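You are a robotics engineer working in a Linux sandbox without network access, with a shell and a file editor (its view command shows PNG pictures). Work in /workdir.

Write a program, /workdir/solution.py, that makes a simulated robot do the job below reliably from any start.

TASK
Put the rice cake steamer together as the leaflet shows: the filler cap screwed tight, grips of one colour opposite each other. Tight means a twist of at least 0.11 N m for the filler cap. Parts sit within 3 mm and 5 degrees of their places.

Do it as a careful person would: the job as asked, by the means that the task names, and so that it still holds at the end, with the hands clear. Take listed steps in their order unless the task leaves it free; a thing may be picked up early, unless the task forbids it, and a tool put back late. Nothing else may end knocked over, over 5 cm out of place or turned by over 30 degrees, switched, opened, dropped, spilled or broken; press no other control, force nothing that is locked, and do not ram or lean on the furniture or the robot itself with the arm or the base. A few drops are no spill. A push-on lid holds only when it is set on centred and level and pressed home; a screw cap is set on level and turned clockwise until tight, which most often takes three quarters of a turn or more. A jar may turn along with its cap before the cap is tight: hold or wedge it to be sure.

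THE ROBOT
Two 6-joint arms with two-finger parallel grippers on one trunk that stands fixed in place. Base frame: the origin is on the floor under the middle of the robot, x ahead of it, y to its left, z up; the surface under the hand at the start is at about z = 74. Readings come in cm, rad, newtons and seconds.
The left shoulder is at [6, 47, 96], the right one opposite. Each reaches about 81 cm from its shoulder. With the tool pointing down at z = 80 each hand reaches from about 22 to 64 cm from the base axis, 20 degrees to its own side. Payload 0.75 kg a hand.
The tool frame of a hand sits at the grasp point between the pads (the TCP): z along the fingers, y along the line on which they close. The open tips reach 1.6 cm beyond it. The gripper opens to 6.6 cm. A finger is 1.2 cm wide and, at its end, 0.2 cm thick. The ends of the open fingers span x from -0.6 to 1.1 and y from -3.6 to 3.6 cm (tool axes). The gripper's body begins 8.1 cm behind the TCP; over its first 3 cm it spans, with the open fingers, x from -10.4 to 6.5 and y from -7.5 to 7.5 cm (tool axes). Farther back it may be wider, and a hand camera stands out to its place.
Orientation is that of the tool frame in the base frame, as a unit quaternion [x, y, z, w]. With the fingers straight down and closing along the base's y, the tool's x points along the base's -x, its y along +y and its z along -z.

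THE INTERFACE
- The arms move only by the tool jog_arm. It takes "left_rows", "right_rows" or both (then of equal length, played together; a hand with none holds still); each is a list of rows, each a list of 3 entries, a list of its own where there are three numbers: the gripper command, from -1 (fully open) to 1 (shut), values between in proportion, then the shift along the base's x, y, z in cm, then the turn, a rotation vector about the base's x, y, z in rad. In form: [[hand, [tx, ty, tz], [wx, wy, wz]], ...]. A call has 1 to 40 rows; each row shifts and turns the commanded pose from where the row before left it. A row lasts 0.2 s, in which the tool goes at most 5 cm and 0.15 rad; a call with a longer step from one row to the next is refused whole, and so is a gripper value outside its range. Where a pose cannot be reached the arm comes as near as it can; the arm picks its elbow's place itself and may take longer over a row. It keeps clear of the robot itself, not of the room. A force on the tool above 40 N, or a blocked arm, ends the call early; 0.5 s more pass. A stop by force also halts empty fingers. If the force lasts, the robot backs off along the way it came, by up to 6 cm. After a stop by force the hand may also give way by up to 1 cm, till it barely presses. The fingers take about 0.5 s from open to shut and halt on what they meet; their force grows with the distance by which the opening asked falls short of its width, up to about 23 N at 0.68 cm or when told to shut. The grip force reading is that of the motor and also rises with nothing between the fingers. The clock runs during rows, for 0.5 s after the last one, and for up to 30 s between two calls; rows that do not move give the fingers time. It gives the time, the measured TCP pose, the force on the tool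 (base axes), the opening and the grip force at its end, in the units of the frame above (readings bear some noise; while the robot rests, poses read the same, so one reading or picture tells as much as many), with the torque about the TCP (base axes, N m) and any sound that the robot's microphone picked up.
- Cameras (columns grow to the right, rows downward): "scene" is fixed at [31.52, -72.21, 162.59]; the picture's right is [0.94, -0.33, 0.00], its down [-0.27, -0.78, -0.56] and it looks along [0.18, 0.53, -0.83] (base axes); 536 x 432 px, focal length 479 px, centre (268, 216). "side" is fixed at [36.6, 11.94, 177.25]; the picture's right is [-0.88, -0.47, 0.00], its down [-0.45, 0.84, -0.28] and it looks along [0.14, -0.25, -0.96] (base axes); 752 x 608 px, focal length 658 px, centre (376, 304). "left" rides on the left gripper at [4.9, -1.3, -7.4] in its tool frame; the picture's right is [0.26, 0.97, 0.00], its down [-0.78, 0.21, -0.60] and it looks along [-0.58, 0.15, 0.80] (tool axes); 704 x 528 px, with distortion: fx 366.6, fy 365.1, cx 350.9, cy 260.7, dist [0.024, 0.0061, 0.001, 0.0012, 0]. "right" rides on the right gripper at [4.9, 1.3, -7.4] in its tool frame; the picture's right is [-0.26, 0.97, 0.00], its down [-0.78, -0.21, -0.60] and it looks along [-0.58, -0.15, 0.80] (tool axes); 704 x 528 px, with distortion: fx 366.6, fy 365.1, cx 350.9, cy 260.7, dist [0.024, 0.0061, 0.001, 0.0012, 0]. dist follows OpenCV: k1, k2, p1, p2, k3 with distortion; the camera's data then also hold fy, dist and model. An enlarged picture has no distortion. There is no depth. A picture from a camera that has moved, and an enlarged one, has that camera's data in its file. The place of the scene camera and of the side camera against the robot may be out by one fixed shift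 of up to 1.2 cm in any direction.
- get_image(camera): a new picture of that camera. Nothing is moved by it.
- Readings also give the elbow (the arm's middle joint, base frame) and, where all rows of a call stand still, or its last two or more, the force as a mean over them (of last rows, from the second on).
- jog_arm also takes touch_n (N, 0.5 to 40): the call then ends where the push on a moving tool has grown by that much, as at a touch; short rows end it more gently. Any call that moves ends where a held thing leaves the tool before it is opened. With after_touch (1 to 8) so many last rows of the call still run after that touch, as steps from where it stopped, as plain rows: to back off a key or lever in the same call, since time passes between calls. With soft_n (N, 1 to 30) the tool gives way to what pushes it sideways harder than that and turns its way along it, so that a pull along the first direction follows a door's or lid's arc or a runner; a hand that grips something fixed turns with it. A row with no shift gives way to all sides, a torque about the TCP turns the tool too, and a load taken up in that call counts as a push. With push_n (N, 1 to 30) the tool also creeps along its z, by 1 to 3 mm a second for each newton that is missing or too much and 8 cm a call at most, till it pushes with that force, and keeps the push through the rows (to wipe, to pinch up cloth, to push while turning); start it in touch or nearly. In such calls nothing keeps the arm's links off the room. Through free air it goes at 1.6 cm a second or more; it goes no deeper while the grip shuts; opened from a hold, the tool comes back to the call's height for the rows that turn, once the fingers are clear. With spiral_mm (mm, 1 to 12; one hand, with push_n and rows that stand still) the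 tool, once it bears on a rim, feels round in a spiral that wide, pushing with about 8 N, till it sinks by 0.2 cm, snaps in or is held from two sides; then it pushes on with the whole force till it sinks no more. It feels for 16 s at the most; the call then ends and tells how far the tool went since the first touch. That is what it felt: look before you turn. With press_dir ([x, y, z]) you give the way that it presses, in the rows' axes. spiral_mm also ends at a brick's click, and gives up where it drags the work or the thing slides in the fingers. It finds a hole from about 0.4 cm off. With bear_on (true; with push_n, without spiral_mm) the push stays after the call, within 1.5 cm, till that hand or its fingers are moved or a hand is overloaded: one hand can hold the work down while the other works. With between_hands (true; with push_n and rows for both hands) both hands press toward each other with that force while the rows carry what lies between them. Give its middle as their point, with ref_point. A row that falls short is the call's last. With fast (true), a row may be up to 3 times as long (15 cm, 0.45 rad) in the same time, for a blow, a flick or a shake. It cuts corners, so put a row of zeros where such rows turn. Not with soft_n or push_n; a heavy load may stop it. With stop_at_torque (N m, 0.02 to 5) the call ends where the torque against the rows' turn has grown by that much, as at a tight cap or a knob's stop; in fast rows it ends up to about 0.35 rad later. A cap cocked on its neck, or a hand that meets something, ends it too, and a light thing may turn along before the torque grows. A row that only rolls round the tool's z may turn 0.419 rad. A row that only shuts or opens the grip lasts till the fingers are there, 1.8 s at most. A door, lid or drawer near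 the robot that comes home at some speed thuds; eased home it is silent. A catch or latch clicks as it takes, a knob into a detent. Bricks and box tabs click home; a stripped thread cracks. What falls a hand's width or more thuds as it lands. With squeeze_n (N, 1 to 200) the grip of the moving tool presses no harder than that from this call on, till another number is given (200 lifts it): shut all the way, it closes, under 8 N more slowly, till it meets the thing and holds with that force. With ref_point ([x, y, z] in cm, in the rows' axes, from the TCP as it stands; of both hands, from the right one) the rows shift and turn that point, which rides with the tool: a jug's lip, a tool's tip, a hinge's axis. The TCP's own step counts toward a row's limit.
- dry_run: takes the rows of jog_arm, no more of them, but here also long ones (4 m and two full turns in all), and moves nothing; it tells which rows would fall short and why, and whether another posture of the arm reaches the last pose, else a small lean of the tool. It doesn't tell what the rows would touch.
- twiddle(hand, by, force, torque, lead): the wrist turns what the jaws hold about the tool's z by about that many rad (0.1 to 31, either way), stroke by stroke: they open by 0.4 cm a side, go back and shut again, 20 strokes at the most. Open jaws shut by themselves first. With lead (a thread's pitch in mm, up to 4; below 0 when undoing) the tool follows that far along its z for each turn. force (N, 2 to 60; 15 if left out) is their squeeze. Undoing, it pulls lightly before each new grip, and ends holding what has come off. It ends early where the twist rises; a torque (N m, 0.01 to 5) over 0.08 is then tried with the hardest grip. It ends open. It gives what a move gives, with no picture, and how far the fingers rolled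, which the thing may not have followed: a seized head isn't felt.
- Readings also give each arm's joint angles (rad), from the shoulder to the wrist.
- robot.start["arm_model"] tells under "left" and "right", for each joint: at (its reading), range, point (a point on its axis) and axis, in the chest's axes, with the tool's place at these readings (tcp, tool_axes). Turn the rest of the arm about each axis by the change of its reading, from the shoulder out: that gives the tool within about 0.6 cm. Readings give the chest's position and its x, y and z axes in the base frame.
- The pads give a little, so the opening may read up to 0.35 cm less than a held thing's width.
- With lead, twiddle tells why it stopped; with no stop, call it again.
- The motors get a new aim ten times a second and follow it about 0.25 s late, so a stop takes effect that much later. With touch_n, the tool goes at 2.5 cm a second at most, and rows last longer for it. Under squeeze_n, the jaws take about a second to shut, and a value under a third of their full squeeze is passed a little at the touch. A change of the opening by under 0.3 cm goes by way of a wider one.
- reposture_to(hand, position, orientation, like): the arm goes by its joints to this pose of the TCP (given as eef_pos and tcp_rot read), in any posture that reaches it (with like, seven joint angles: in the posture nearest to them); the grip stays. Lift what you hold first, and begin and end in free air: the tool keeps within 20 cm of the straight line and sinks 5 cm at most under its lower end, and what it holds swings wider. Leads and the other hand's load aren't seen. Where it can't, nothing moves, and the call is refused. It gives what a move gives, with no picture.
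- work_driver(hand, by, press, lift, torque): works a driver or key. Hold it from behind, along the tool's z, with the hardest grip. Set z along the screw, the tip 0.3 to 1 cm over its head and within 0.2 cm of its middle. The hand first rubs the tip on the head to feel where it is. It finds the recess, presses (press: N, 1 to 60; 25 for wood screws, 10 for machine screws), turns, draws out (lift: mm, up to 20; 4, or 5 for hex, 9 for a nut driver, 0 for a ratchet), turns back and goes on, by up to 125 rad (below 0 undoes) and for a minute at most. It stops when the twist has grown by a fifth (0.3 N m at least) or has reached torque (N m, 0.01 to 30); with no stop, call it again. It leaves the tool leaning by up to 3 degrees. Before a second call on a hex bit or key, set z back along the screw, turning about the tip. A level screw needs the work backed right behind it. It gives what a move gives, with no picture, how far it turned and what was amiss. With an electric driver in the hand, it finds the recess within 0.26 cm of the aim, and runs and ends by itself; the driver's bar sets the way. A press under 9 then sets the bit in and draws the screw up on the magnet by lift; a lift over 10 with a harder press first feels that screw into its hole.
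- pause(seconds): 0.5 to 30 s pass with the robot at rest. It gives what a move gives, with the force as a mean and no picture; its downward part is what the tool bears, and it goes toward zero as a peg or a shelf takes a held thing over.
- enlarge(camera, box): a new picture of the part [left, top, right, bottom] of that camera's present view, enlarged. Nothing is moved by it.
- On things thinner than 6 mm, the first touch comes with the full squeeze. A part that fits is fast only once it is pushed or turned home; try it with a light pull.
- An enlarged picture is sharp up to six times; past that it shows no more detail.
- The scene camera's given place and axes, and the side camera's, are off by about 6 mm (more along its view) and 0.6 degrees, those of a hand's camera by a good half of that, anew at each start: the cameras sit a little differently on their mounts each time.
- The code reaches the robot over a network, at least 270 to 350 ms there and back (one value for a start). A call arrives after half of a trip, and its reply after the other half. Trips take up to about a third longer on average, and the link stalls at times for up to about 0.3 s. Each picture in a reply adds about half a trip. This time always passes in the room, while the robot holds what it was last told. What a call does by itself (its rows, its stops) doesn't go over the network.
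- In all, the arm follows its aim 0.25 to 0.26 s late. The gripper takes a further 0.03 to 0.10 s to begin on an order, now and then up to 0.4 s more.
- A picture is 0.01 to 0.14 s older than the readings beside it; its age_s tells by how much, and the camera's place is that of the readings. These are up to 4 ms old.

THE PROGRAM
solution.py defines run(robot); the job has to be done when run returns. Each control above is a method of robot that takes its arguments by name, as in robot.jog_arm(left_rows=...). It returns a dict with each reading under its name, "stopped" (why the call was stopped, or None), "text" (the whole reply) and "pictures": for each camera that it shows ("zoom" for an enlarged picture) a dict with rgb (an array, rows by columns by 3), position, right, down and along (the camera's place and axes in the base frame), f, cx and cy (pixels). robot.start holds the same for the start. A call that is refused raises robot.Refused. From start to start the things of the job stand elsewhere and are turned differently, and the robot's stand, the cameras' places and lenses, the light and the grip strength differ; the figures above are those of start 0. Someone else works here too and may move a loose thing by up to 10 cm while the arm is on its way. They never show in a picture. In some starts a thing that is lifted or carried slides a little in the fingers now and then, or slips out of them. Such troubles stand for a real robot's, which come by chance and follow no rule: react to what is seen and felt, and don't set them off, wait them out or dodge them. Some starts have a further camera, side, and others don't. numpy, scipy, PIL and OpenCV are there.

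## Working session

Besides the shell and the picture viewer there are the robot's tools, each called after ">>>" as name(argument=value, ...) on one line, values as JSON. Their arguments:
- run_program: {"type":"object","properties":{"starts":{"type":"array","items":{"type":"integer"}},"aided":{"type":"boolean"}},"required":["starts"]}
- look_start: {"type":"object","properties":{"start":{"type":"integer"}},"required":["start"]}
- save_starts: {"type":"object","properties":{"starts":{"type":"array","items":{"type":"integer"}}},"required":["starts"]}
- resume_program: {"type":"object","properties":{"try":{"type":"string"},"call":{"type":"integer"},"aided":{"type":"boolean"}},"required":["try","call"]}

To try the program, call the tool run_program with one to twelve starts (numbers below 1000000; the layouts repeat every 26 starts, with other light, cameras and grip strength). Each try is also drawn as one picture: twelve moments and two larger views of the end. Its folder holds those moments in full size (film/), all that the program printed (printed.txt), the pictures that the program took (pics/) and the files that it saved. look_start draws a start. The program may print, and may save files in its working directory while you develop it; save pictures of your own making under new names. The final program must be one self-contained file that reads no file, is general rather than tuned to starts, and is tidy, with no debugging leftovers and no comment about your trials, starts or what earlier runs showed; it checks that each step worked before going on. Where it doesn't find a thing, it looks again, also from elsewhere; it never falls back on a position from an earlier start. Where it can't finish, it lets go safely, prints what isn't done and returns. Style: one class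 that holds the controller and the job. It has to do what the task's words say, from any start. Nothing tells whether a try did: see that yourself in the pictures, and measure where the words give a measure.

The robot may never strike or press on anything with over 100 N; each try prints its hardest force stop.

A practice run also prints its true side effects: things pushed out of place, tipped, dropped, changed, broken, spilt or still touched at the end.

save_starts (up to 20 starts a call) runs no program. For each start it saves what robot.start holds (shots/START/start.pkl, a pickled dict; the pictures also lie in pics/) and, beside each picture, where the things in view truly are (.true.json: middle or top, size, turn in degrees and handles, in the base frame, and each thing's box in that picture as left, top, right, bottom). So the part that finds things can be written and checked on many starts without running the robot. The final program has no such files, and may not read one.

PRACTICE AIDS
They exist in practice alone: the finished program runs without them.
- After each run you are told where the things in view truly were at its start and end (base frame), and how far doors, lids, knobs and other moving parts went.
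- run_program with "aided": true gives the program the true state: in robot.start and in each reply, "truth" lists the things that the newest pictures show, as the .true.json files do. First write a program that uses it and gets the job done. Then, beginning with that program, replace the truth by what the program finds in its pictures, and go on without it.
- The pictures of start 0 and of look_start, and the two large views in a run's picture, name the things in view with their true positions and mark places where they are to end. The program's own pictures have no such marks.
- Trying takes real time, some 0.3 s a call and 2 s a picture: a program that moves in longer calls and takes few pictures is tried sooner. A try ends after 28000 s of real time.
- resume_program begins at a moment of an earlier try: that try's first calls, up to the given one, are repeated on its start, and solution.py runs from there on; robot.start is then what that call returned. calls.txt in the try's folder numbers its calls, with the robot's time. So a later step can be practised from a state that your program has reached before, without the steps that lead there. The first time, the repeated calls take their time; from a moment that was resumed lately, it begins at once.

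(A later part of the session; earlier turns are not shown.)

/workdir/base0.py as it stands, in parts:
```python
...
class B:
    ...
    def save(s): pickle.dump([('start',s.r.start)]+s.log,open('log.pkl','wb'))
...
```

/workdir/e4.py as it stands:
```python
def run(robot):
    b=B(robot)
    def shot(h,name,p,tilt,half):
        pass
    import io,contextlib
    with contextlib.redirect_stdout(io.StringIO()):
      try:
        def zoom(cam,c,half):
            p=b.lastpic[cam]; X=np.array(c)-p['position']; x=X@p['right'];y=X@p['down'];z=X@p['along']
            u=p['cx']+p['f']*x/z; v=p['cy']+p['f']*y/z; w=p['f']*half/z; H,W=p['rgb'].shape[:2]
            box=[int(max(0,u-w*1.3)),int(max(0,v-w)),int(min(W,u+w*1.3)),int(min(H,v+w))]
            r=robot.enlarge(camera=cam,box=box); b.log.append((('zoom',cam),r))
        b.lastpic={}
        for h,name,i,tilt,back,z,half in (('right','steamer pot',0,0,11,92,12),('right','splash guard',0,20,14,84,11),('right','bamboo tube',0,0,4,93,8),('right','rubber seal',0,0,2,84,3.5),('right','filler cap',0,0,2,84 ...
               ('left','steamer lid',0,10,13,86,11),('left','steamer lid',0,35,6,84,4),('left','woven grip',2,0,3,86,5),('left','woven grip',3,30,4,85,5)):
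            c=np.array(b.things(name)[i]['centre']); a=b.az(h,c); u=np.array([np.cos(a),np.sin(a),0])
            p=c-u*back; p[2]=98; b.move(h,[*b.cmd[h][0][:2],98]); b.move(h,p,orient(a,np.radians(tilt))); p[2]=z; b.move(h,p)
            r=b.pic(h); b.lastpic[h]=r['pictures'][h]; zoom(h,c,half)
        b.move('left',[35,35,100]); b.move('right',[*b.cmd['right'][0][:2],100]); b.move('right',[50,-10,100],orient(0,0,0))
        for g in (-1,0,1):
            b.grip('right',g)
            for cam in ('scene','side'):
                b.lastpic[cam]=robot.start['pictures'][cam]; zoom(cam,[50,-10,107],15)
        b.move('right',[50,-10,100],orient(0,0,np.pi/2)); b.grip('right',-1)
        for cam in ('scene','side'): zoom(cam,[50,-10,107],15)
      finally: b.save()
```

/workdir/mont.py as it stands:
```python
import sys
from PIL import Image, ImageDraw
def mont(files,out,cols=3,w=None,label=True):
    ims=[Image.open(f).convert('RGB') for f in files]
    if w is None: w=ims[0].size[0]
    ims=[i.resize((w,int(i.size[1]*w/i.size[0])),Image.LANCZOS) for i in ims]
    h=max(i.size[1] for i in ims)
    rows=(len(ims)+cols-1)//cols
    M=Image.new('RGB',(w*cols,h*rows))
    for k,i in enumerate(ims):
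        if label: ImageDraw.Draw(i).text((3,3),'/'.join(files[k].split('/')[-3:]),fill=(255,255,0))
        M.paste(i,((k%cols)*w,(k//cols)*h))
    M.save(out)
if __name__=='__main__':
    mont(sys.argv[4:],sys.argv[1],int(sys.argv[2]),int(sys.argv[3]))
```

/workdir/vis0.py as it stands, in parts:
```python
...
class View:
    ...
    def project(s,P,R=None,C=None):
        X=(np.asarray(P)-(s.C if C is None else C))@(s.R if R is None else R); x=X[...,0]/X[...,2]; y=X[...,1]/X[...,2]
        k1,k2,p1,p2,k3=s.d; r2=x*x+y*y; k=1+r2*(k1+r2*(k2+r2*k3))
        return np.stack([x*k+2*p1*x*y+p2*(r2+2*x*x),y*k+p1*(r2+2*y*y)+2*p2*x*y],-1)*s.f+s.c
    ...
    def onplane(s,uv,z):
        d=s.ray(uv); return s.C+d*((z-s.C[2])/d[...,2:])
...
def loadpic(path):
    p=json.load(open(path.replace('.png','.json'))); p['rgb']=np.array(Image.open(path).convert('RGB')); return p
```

>>> run_program(starts=[6], aided=true)

```text
start 6: the program crashed; ended at 37 s after 25 calls; force stops 0; side effects: none; picture: runs/006_start6/film.png
truly, at the start (base frame, cm): steamer pot middle [57.9, -1.8, 78.2], turned 102.0 degrees; splash guard middle [58.2, -30.2, 75.3], turned 138.0 degrees; steamer lid middle [61.5, 23.1, 76.9], turned 4.0 degrees; rubber seal middle [41.9, 45.4, 74.6], turned -169.0 degrees; bamboo tube middle [36.4, -24.4, 81.2], turned -82.0 degrees; woven grip middle [39.6, 20.2, 76.7], turned 43.0 degrees; rubber seal middle [41.0, 2.1, 74.6], turned -155.0 degrees; bamboo tube middle [37.3, -30.4, 81.2], turned -82.0 degrees; woven grip middle [59.8, 40.3, 76.7], turned -103.0 degrees; rubber seal middle [39.2, -11.9, 74.6], turned 89.0 degrees; bamboo tube middle [38.1, -36.3, 81.2], turned -82.0 degrees; woven grip middle [46.7, 17.6, 76.7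], turned -56.0 degrees; rubber seal middle [41.3, -5.5, 74.6], turned -100.0 degrees; bamboo tube middle [39.0, -42.3, 81.2], turned -82.0 degrees; woven grip middle [49.7, 46.2, 76.7], turned -163.0 degrees; filler cap middle [34.3, -4.9, 74.9], turned 6.0 degrees
truly, at the end (base frame, cm): steamer pot middle [57.9, -1.8, 78.2], turned 102.0 degrees; splash guard middle [58.2, -30.2, 75.3], turned 138.0 degrees; steamer lid middle [61.5, 23.1, 76.9], turned 4.0 degrees; rubber seal middle [41.9, 45.4, 74.6], turned -169.0 degrees; bamboo tube middle [36.4, -24.4, 81.2], turned -82.0 degrees; woven grip middle [39.6, 20.2, 76.7], turned 43.0 degrees; rubber seal middle [41.0, 2.1, 74.6], turned -155.0 degrees; bamboo tube middle [37.3, -30.4, 81.2], turned -82.0 degrees; woven grip middle [59.8, 40.3, 76.7], turned -103.0 degrees; rubber seal middle [39.2, -11.9, 74.6], turned 89.0 degrees; bamboo tube middle [38.1, -36.3, 81.2], turned -82.0 degrees; woven grip middle [46.7, 17.6, 76.7], turned -56.0 degrees; rubber seal middle [41.3, -5.5, 74.6], turned -100.0 degrees; bamboo tube middle [39.0, -42.3, 81.2], turned -82.0 degrees; woven grip middle [49.7, 46.2, 76.7], turned -163.0 degrees; filler cap middle [34.3, -4.9, 74.9], turned 6.0 degrees
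Traceback (most recent call last):
  File "solution.py", line 57, in run
    r=b.pic(h); b.lastpic[h]=r['pictures'][h]; zoom(h,c,half)
                                               ~~~~^^^^^^^^^^
  File "solution.py", line 51, in zoom
    r=robot.enlarge(camera=cam,box=box); b.log.append((('zoom',cam),r))
Refused: 761 is not a number from 0 to 704
```

```bash
cd /workdir; R=$(ls -d runs/* | tail -1); echo $R; python3 mont.py tmp/a.png 3 600 $(ls $R/pics/*_zoom.png | head -9); python3 mont.py tmp/b.png 3 600 $(ls $R/pics/*_zoom.png | tail -8 | sed -n '1p;2p;5p;6p;7p;8p')
```

```text
runs/006_start6
```

View /workdir/tmp/a.png

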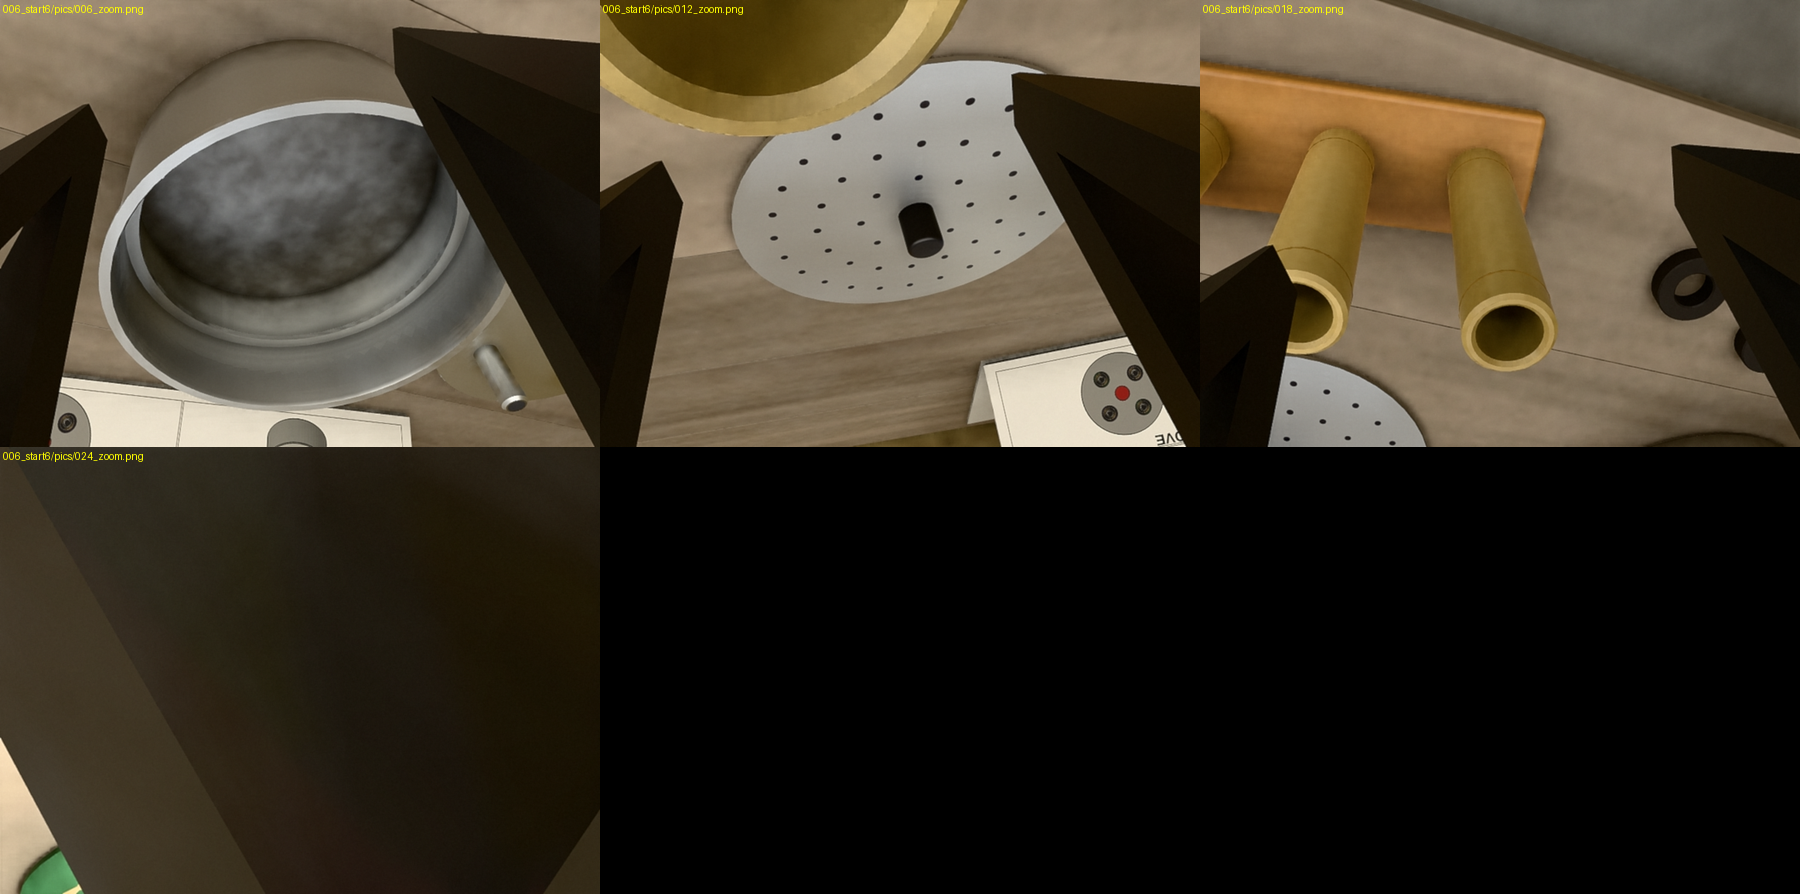

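View /workdir/tmp/b.png

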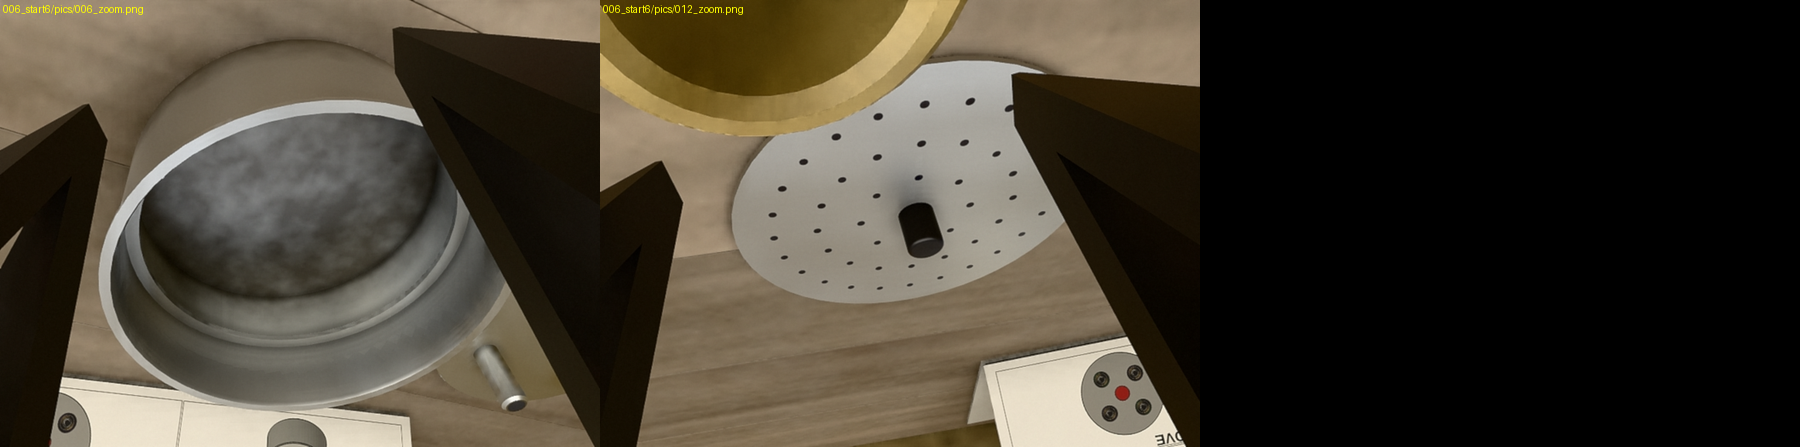

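```bash
cd /workdir; python3 - <<'EOF'
s=open('e4.py').read()
s=s.replace("(('right','steamer pot',0,0,11,92,12),('right','splash guard',0,20,14,84,11),('right','bamboo tube',0,0,4,93,8),('right','rubber seal',0,0,2,84,3.5)","(('right','bamboo tube',0,0,0,89.5,5),('right','rubber seal',2,0,0,83,3.5)")
s=s.replace("('right','filler cap',0,0,2,84,3.5)","('right','filler cap',0,25,1,80,3.5)")
s=s.replace("zoom(h,c,half)","zoom(h,c+[0,0,5*(name=='bamboo tube')],half)")
s=s.replace("r=robot.enlarge(camera=cam,box=box); b.log.append((('zoom',cam),r))","\n            if box[2]>box[0]+8 and box[3]>box[1]+8: r=robot.enlarge(camera=cam,box=box); b.log.append((('zoom',cam),r))")
open('e4.py','w').write(s)
EOF
cat base0.py e4.py > solution.py
```

```text
(no output)
```

>>> run_program(starts=[6], aided=true)

```text
start 6: the program ran to its end; ended at 66 s after 51 calls; force stops 0; side effects: none; picture: runs/007_start6/film.png
truly, at the start (base frame, cm): steamer pot middle [57.9, -1.8, 78.2], turned 102.0 degrees; splash guard middle [58.2, -30.2, 75.3], turned 138.0 degrees; steamer lid middle [61.5, 23.1, 76.9], turned 4.0 degrees; rubber seal middle [41.9, 45.4, 74.6], turned -169.0 degrees; bamboo tube middle [36.4, -24.4, 81.2], turned -82.0 degrees; woven grip middle [39.6, 20.2, 76.7], turned 43.0 degrees; rubber seal middle [41.0, 2.1, 74.6], turned -155.0 degrees; bamboo tube middle [37.3, -30.4, 81.2], turned -82.0 degrees; woven grip middle [59.8, 40.3, 76.7], turned -103.0 degrees; rubber seal middle [39.2, -11.9, 74.6], turned 89.0 degrees; bamboo tube middle [38.1, -36.3, 81.2], turned -82.0 degrees; woven grip middle [46.7, 17.6, 76.7], turned -56.0 degrees; rubber seal middle [41.3, -5.5, 74.6], turned -100.0 degrees; bamboo tube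 middle [39.0, -42.3, 81.2], turned -82.0 degrees; woven grip middle [49.7, 46.2, 76.7], turned -163.0 degrees; filler cap middle [34.3, -4.9, 74.9], turned 6.0 degrees
truly, at the end (base frame, cm): steamer pot middle [57.9, -1.8, 78.2], turned 102.0 degrees; splash guard middle [58.2, -30.2, 75.3], turned 138.0 degrees; steamer lid middle [61.5, 23.1, 76.9], turned 4.0 degrees; rubber seal middle [41.9, 45.4, 74.6], turned -169.0 degrees; bamboo tube middle [36.4, -24.4, 81.2], turned -82.0 degrees; woven grip middle [39.6, 20.2, 76.7], turned 43.0 degrees; rubber seal middle [41.0, 2.1, 74.6], turned -155.0 degrees; bamboo tube middle [37.3, -30.4, 81.2], turned -82.0 degrees; woven grip middle [59.8, 40.3, 76.7], turned -103.0 degrees; rubber seal middle [39.2, -11.9, 74.6], turned 89.0 degrees; bamboo tube middle [38.1, -36.3, 81.2], turned -82.0 degrees; woven grip middle [46.7, 17.6, 76.7], turned -56.0 degrees; rubber seal middle [41.3, -5.5, 74.6], turned -100.0 degrees; bamboo tube middle [39.0, -42.3, 81.2], turned -82.0 degrees; woven grip middle [49.7, 46.2, 76.7], turned -163.0 degrees; filler cap middle [36.7, -0.5, 74.9], turned 5.0 degrees
```

```bash
cd /workdir; R=$(ls -d runs/* | tail -1); echo $R; python3 mont.py tmp/a.png 3 600 $(ls $R/pics/*_zoom.png | head -7); python3 mont.py tmp/b.png 3 600 $(ls $R/pics/*_zoom.png | tail -8 | sed -n '1p;2p;5p;6p;7p;8p')
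```

```text
runs/007_start6
```

View /workdir/tmp/a.png

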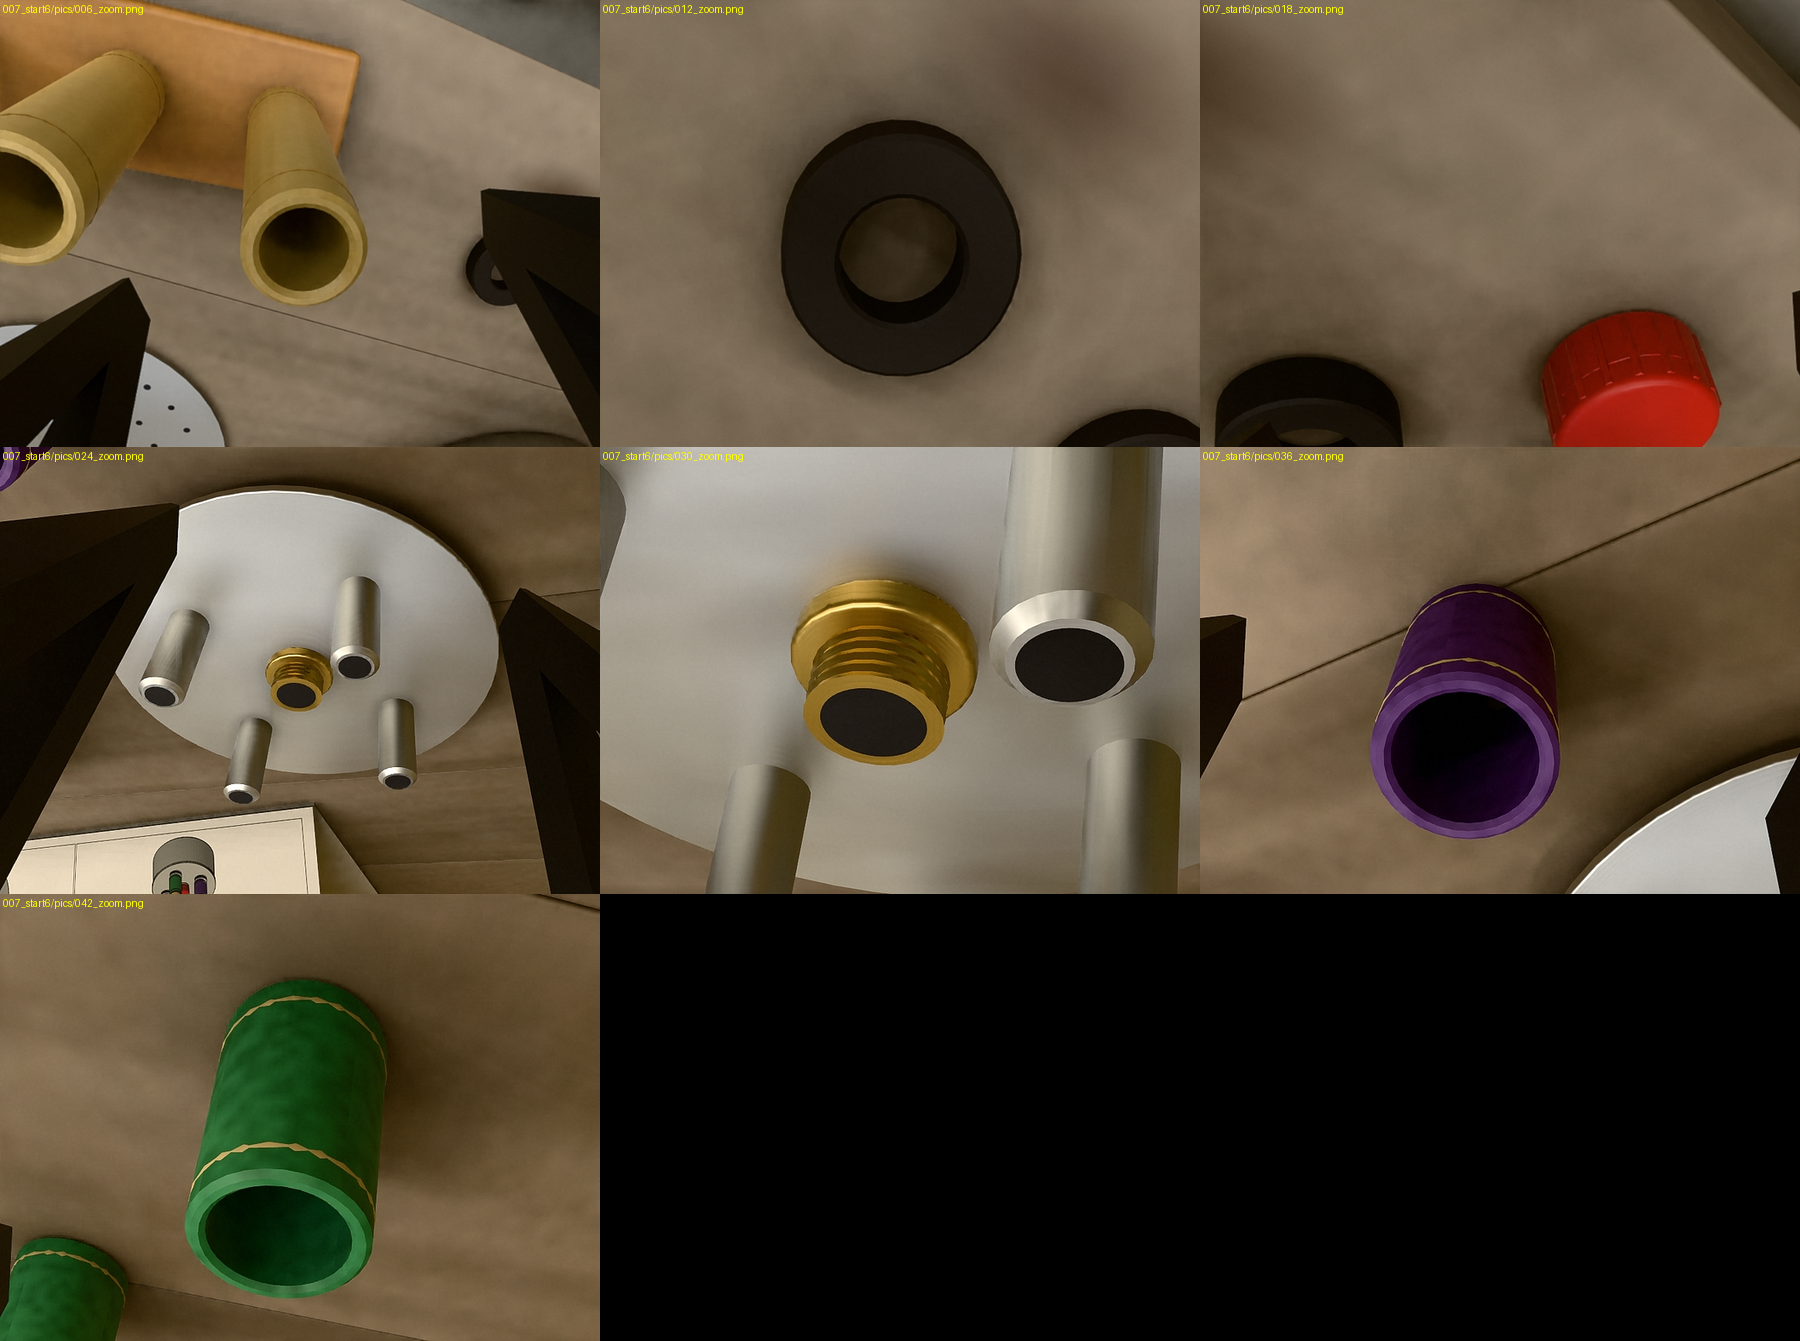

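View /workdir/tmp/b.png

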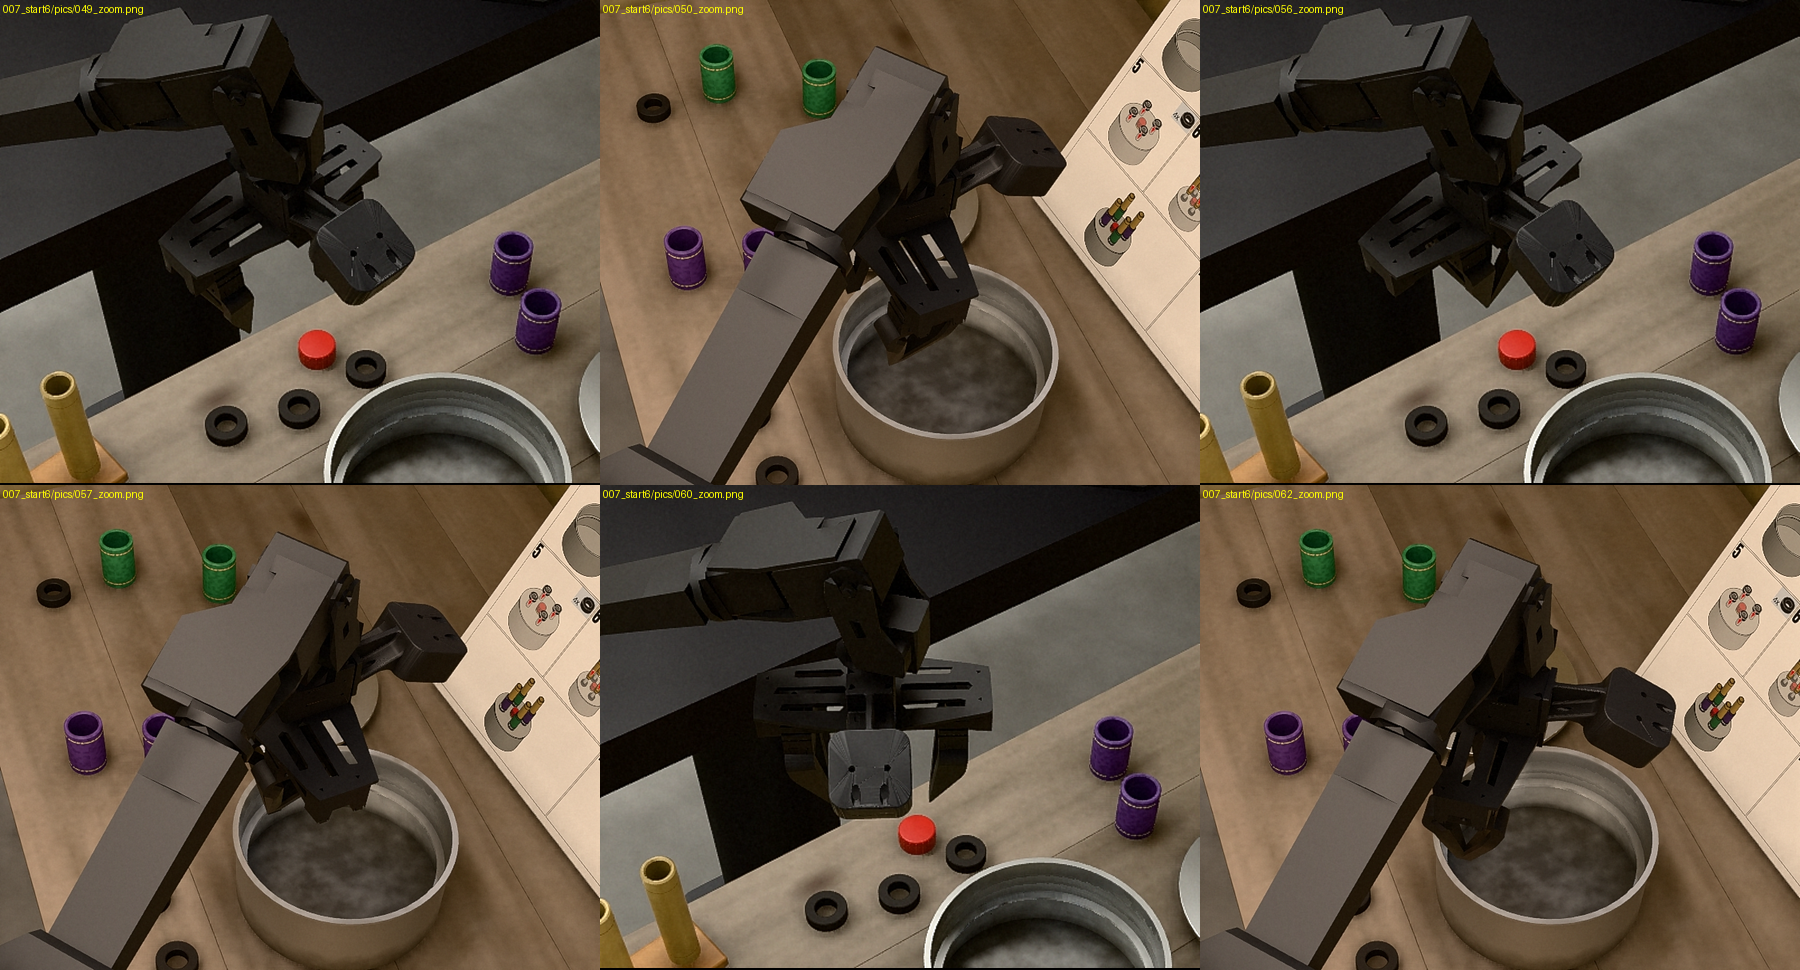

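```bash
cd /workdir; cat > dims.py <<'EOF'
from vis0 import *
import sys
def edges(img,uv,n,L,pol=0):
    t=np.arange(-L-1,L+1.01,.5)
    tan=np.stack([-n[:,1],n[:,0]],1)
    prof=0
    for k in (-1,0,1):
        P=(uv[:,None]+t[None,:,None]*n[:,None]+k*tan[:,None]).astype(np.float32)
        prof=prof+cv2.remap(img,P[...,0],P[...,1],cv2.INTER_LINEAR,borderMode=cv2.BORDER_REPLICATE)/3
    d=prof[:,2:]-prof[:,:-2]
    g=np.linalg.norm(d,axis=2) if pol==0 else pol*d.sum(2)
    i=np.clip(g.argmax(1),1,g.shape[1]-2); a=np.arange(len(i))
    den=g[a,i-1]-2*g[a,i]+g[a,i+1]; sub=np.where(den<0,.5*(g[a,i-1]-g[a,i+1])/np.minimum(den,-1e-9),0)
    return t[1:-1][i]+.5*np.clip(sub,-1,1),g[a,i]
def fit(v,c0,circ,par,free,Ls=(25,15,8,4,3,2,2),out=None,rot=True):
    img=cv2.GaussianBlur(np.sqrt(v.rgb.astype(np.float32)),(0,0),.8)
    par=dict(par); x=np.r_[np.zeros(6),[par[k] for k in free]]
    toward=np.arctan2(*(v.C-c0)[1::-1])
    def pts(x,da=0):
        p=dict(par); p.update(zip(free,x[6:])); P=[];pol=[]
        for (cx,cy,z,r,po,a0,a1) in circ(p):
            a=toward+np.radians(np.linspace(a0,a1,60))+da
            P.append(np.stack([cx+r*np.cos(a),cy+r*np.sin(a),z+0*a],1)); pol+= [po]*60
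        P=np.vstack(P)@Rot.from_rotvec(x[3:6]*[1,1,0]).as_matrix().T+c0+x[:3]
        return v.project(P),np.array(pol)
    for it,L in enumerate(Ls):
        uv,pol=pts(x); t=pts(x,.01)[0]-uv; t/=np.linalg.norm(t,axis=1)[:,None]; n=np.stack([-t[:,1],t[:,0]],1)
        off=np.zeros(len(uv)); g=off.copy()
        for po in set(pol): m=pol==po; off[m],g[m]=edges(img,uv[m],n[m],L,po)
        q=uv+off[:,None]*n; H,W=img.shape[:2]; ok=(uv>3).all(1)&(uv<[W-3,H-3]).all(1)&(g>.05)
        x0=x.copy(); w=np.r_[[.1]*3,[20 if rot else 1e4]*3,[1e3 if it<2 else .5]*len(free)]
        r=optimize.least_squares(lambda x:np.r_[((pts(x)[0]-q)*n).sum(1)[ok],(x-x0)*w],x,loss='cauchy',f_scale=max(L/5,.4)); x=r.x
    print('pos',x[:3],'rot',np.degrees(x[3:5]),{k:round(a,3) for k,a in zip(free,x[6:])},'med',np.median(np.abs(r.fun)).round(2))
    if out:
        im=v.rgb.copy()
        for u in pts(x)[0]: cv2.circle(im,tuple(np.round(u*16).astype(int)),12,(255,0,255),-1,cv2.LINE_AA,4)
        Image.fromarray(im).save(out)
    return x
def at(v,uv,z,z0=74): p=v.onplane(np.array(uv,float),z); p[2]=z0; return p
P='runs/001_start0/pics/'; Q='runs/007_start6/pics/'; S='runs/006_start6/pics/'
# guard dots
v=View(loadpic(P+'010_zoom.png')); g=v.rgb.mean(2); m=g<cv2.medianBlur(v.rgb,31).mean(2)-30
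n,lab,st,ce=cv2.connectedComponentsWithStats(m.astype(np.uint8)); k=(st[:,4]>50)&(st[:,4]<200)&(abs(st[:,2]-st[:,3])<4)
D=v.onplane(ce[k],74.4); c=D.mean(0); x=fit(v,c*[1,1,0]+[0,0,74],lambda p:[(0,0,.4,p['R'],0,100,260),(0,0,.4,p['R'],0,-100,100)],dict(R=9.1),[],out='tmp/g.png',rot=False)
D=v.onplane(ce[k],74.4+x[2]); d=D-D.mean(0); r=np.hypot(d[:,0],d[:,1]); a=np.degrees(np.arctan2(d[:,1],d[:,0]))
for lo,hi,N in((2,4,8),(4,6,16),(6,8,24)): m=(r>lo)&(r<hi); print(m.sum(),r[m].mean(),r[m].std(),np.sort(a[m]%(360/N)), np.sqrt(st[k][m,4].mean()/np.pi))
def lid(p):
    C=[(0,0,p['zp'],p['Rp'],0,110,250),(0,0,p['zp'],p['Rp'],0,-110,-60),(0,0,p['zp'],p['Rp'],0,60,110),(0,0,p['zn'],p['rn'],1,0,354),(0,0,p['zn'],p['rno'],0,100,260),(0,0,p['zf'],p['rf'],0,-95,-75),(0,0,p['zf'],p['rf'],0,75,95)]
    for i in range(4):
        a=p['yaw']+i*np.pi/2; C.append((p['R']*np.cos(a),p['R']*np.sin(a),5.8,p['rd'],1,0,354)); C.append((p['R']*np.cos(a),p['R']*np.sin(a),p['zc'],p['ro'],0,100,260))
    return C
for f,uv,yaw in((P+'008_zoom.png',(355,299),4),(P+'011_zoom.png',(380*536/752,271*536/752),4),(Q+'024_zoom.png',(296*704/600,248*704/600),4)):
    v=View(loadpic(f)); 
    g=v.rgb.astype(float).mean(2); m=cv2.morphologyEx((g<60).astype(np.uint8),cv2.MORPH_OPEN,np.ones((5,5))); n,lab,st,ce=cv2.connectedComponentsWithStats(m); k=(st[:,4]>200)&(st[:,4]<2500)&(st[:,4]>.7*st[:,2]*st[:,3])
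    D=v.onplane(ce[k],79.8); c=at(v,uv,77); d=D-c; d=d[np.hypot(d[:,0],d[:,1])>3]; d=d[np.hypot(d[:,0],d[:,1])<8]; c=c+d.mean(0)*[1,1,0]; d-=d.mean(0); print(len(d),np.hypot(d[:,0],d[:,1]),np.degrees(np.arctan2(d[:,1],d[:,0]))%90)
    yaw=np.median(np.arctan2(d[:,1],d[:,0])%(np.pi/2))
    fit(v,c,lid,dict(zp=1.3,Rp=9.8,zn=3.,rn=.85,rno=1.15,zf=1.6,rf=1.55,yaw=yaw,R=5.6,rd=.6,zc=5.6,ro=.9),['zp','zn','rn','rno','rf','yaw','R','rd','zc','ro'],Ls=(10,10,8,6,4,3,2,2),out='tmp/l%s.png'%f[-11:-9])
EOF
python3 dims.py; python3 mont.py tmp/a.png 2 700 tmp/g.png tmp/l08.png tmp/l11.png tmp/l24.png
```

```text
pos [-0.17  0.27  0.42] rot [0.01 0.  ] {} med 0.23
8 2.796591623832276 0.004902385982168802 [9.29 9.3  9.31 9.33 9.48 9.5  9.57 9.58] 6.0271980024489915
16 5.004581937704906 0.007225099657737938 [9.2  9.26 9.33 9.33 9.36 9.39 9.45 9.47 9.47 9.48 9.49 9.5  9.51 9.51 9.52 9.53] 6.104273179616882
24 7.202489873601728 0.009023914323922747 [9.26 9.26 9.3  9.31 9.32 9.36 9.38 9.38 9.43 9.43 9.45 9.45 9.45 9.46 9.46 9.47 9.48 9.49 9.49 9.49 9.49 9.49 9.5  9.51] 6.085232131374638
4 [5.84 5.85 5.85 5.84] [49.01 49.02 49.04 49.05]
pos [-0.18  0.05  0.57] rot [0.21 0.07] {'zp': np.float64(1.288), 'zn': np.float64(3.058), 'rn': np.float64(0.937), 'rno': np.float64(0.937), 'rf': np.float64(1.696), 'yaw': np.float64(0.856), 'R': np.float64(5.815), 'rd': np.float64(0.604), 'zc': np.float64(5.798), 'ro': np.float64(0.604)} med 0.06
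4 [5.22 5.02 4.58 6.81] [39.2  57.32 12.88 42.98]
pos [ 1.18  1.74 -2.44] rot [-4.03 -2.68] {'zp': np.float64(1.489), 'zn': np.float64(2.752), 'rn': np.float64(0.44), 'rno': np.float64(0.676), 'rf': np.float64(1.294), 'yaw': np.float64(0.693), 'R': np.float64(5.663), 'rd': np.float64(0.715), 'zc': np.float64(5.689), 'ro': np.float64(0.899)} med 0.95
6 [5.35 2.95 6.85 4.55 5.91 7.92] [57.69 88.17 60.53 85.83 39.05 48.43]
pos [ 0.69 -0.56 -0.64] rot [ 0.35 -0.05] {'zp': np.float64(1.666), 'zn': np.float64(3.277), 'rn': np.float64(0.778), 'rno': np.float64(0.893), 'rf': np.float64(1.448), 'yaw': np.float64(0.935), 'R': np.float64(5.588), 'rd': np.float64(0.689), 'zc': np.float64(5.48), 'ro': np.float64(1.084)} med 1.15
```

View /workdir/tmp/a.png

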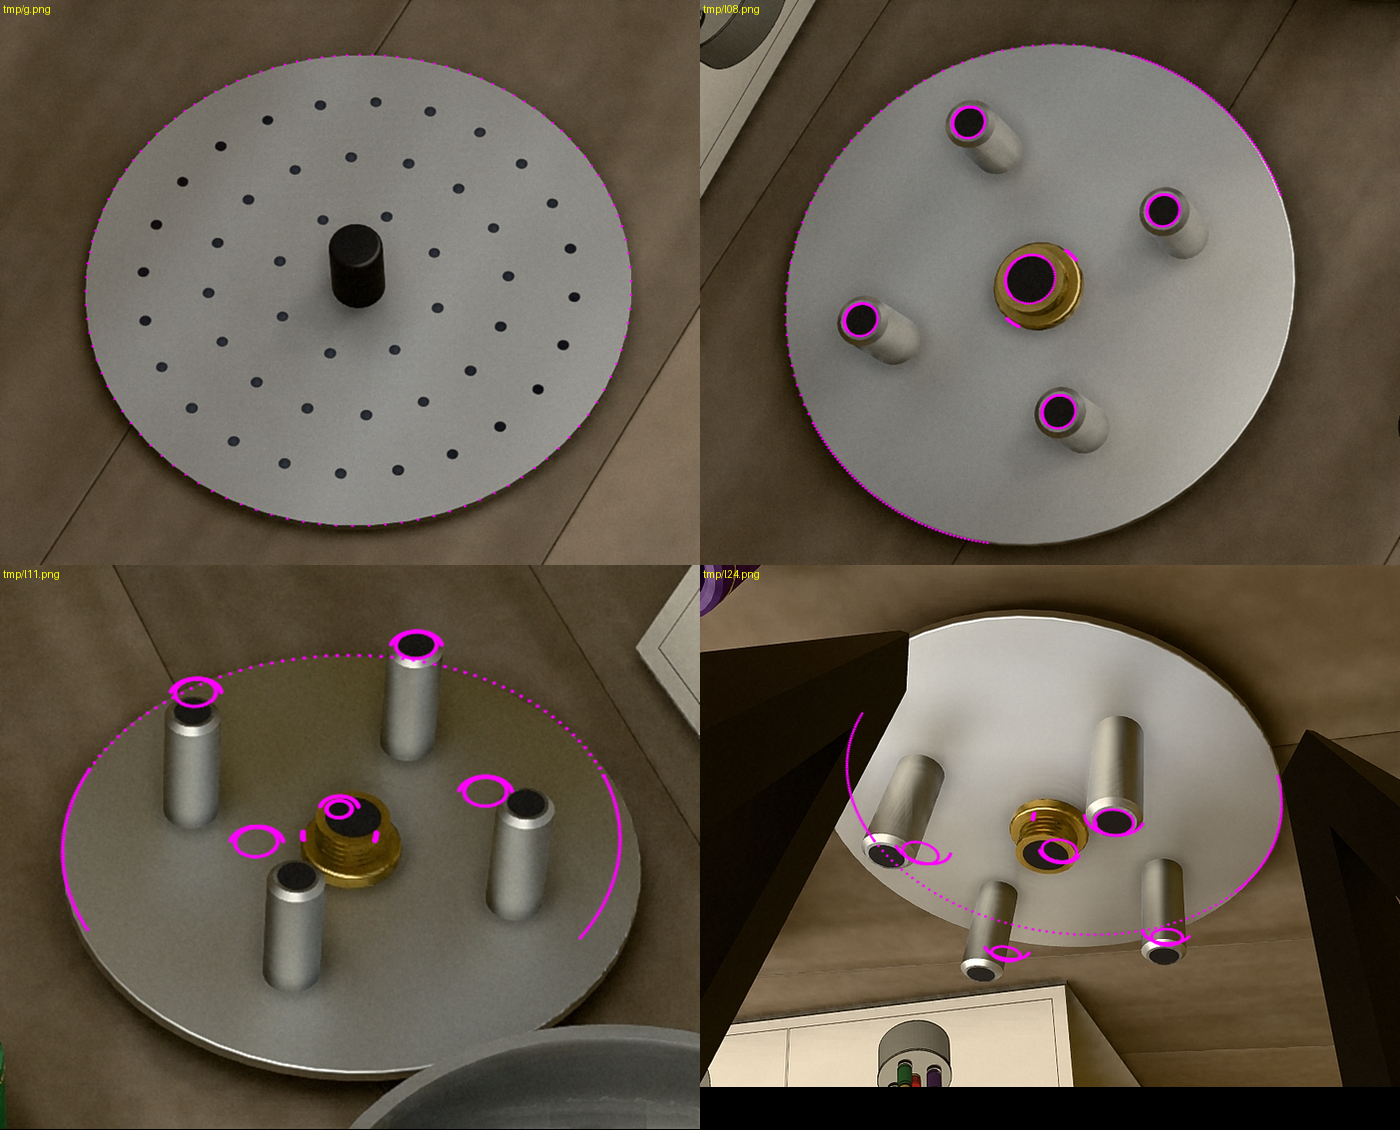

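```bash
cd /workdir; python3 - <<'EOF'
s=open('dims.py').read(); s=s[:s.index('# guard dots')]
s=s.replace("def fit(v,c0,circ,par,free,Ls=(25,15,8,4,3,2,2),out=None,rot=True):","def fit(v,c0,circ,par,free,Ls=(25,15,8,4,3,2,2),out=None,rot=True,x6=np.zeros(6)):").replace("np.r_[np.zeros(6),[par","np.r_[x6,[par").replace("round(a,3) for","round(float(a),3) for")
open('dims.py','w').write(s)
EOF
cat > dims2.py <<'EOF'
from dims import *
def seed(v,P3,uv):
    c=v.onplane(np.mean(uv,0),74+np.mean(P3,0)[2]); c[2]=74
    best=None
    for yaw in np.arange(0,6.28,.5):
        f=lambda x:np.r_[(v.project(np.array(P3)@(Rot.from_rotvec([x[3],x[4],0])*Rot.from_euler('z',x[5])).as_matrix().T+c+x[:3])-uv).ravel(),x[3:5]*20]
        r=optimize.least_squares(f,[0,0,0,0,0,yaw])
        if best is None or r.cost<best.cost: best=r
    print('seed cost',best.cost); return c,best.x
def lid(p):
    C=[(0,0,p['zp'],p['Rp'],0,130,230),(0,0,p['zp'],p['Rp'],0,-60,60),(0,0,p['zn'],p['rn'],1,0,354),(0,0,p['zn'],p['rno'],0,130,230),(0,0,p['zf'],p['rf'],0,-100,-85),(0,0,p['zf'],p['rf'],0,85,100),(0,0,p['zp'],p['rf'],0,-40,40)]
    for i in range(4):
        a=p['yaw']+i*np.pi/2; x,y=5.8*np.cos(a),5.8*np.sin(a); C.append((x,y,5.8,.6,1,0,354)); C.append((x,y,p['zp'],p['ro'],0,-60,60))
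    return C
N=[[5.8,0,5.8],[0,5.8,5.8],[-5.8,0,5.8],[0,-5.8,5.8],[0,0,3.05]]
for f,uv,sc in((P+'011_zoom.png',[(445,85),(206,157),(319,335),(565,257),(380,271)],536/752),(Q+'024_zoom.png',[(354,219),(160,250),(241,350),(398,335),(296,248)],704/600)):
    v=View(loadpic(f)); c,x=seed(v,N,np.array(uv)*sc)
    fit(v,c,lid,dict(zp=1.3,Rp=9.8,zn=3.05,rn=.935,rno=1.25,zf=1.7,rf=1.7,yaw=x[5],ro=.93),['zp','Rp','zn','rn','rno','zf','rf','yaw','ro'],Ls=(3,3,3,3,3,3,2,2),out='tmp/l%s.png'%f[-11:-9],x6=x*[1,1,1,1,1,0])
v=View(loadpic(P+'009_zoom.png')); c=at(v,(369,274),82.5)
fit(v,c,lambda p:[(0,0,8.5,9.7,0,0,354),(0,0,8.5,p['ri'],0,0,354),(0,0,p['zl'],p['ri'],0,130,230),(0,0,p['zl'],p['rl'],0,95,265),(0,0,0,9.7,0,-40,40)],dict(ri=9.2,zl=4.5,rl=8.5),['ri','zl','rl'],Ls=(8,6,8,6,4,3,2),out='tmp/p.png',rot=False)
v=View(loadpic(P+'010_zoom.png')); c=at(v,(385,312),74.4)
fit(v,c,lambda p:[(0,0,p['zp'],9.1,0,0,354),(0,0,2.5,p['rk'],1,100,260),(0,0,p['zp'],p['rk'],1,-80,80),(0,0,0,9.1,0,-40,40)][:3],dict(zp=.4,rk=.9),['zp','rk'],Ls=(10,8,8,6,4,3,2),out='tmp/g.png',rot=False)
k=704/600
v=View(loadpic(Q+'012_zoom.png')); c=at(v,(302*k,259*k),75.2)
fit(v,c,lambda p:[(0,0,1.2,1.9,1,100,260),(0,0,0,1.9,1,-80,80),(0,0,1.2,p['ri'],-1,-60,60),(0,0,0,p['rb'],-1,120,240)],dict(ri=1.05,rb=1.05),['ri','rb'],Ls=(15,10,8,6,4,3,2),out='tmp/s.png')
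v=View(loadpic(Q+'006_zoom.png')); c=at(v,(304*k,248*k),87.2,75.2)
fit(v,c,lambda p:[(0,0,12,p['ri'],1,0,354),(0,0,11.85,1.4,0,100,260),(0,0,12,p['rc'],0,-60,60),(0,0,0,1.4,0,-80,80)],dict(ri=1.0,rc=1.25),['ri','rc'],Ls=(15,10,6,4,4,3,2),out='tmp/t.png')
v=View(loadpic(Q+'042_zoom.png')); c=at(v,(279*k,341*k),79.5)
fit(v,c,lambda p:[(0,0,5.5,p['ri'],1,0,354),(0,0,p['zc'],1.85,0,100,260),(0,0,0,1.85,0,-80,80)],dict(ri=1.47,zc=5.4),['ri','zc'],Ls=(25,15,10,6,4,4,3,2),out='tmp/w.png')
EOF
python3 dims2.py; python3 mont.py tmp/a.png 3 600 tmp/l11.png tmp/l24.png tmp/p.png tmp/g.png tmp/s.png tmp/t.png tmp/w.png
```

```text
seed cost 0.8389570277458435
pos [-0.43 -0.95  1.1 ] rot [-0.11 -0.35] {'zp': 1.314, 'Rp': 9.758, 'zn': 3.066, 'rn': 0.934, 'rno': 1.204, 'zf': 2.051, 'rf': 1.636, 'yaw': 7.135, 'ro': 0.885} med 0.29
seed cost 1.2039814397834643
pos [-0.81  0.28  0.98] rot [-1.22 -1.72] {'zp': 1.376, 'Rp': 9.761, 'zn': 3.084, 'rn': 0.942, 'rno': 0.945, 'zf': 1.946, 'rf': 1.682, 'yaw': 2.46, 'ro': 0.927} med 0.12
pos [ 0.65 -0.76 -1.74] rot [0.   0.01] {'ri': 9.511, 'zl': 4.281, 'rl': 8.653} med 0.27
pos [-0.05  0.06  0.38] rot [0. 0.] {'zp': 0.422, 'rk': 0.876} med 0.11
pos [ 0.31  0.12 -0.62] rot [-1.04 -3.64] {'ri': 0.992, 'rb': 1.022} med 0.21
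pos [ 1.66  0.07 -3.55] rot [-3.18  0.18] {'ri': 1.286, 'rc': 1.287} med 0.36
pos [ 0.64 -0.06 -0.21] rot [-0.95 -2.09] {'ri': 1.6, 'zc': 5.297} med 0.38
```

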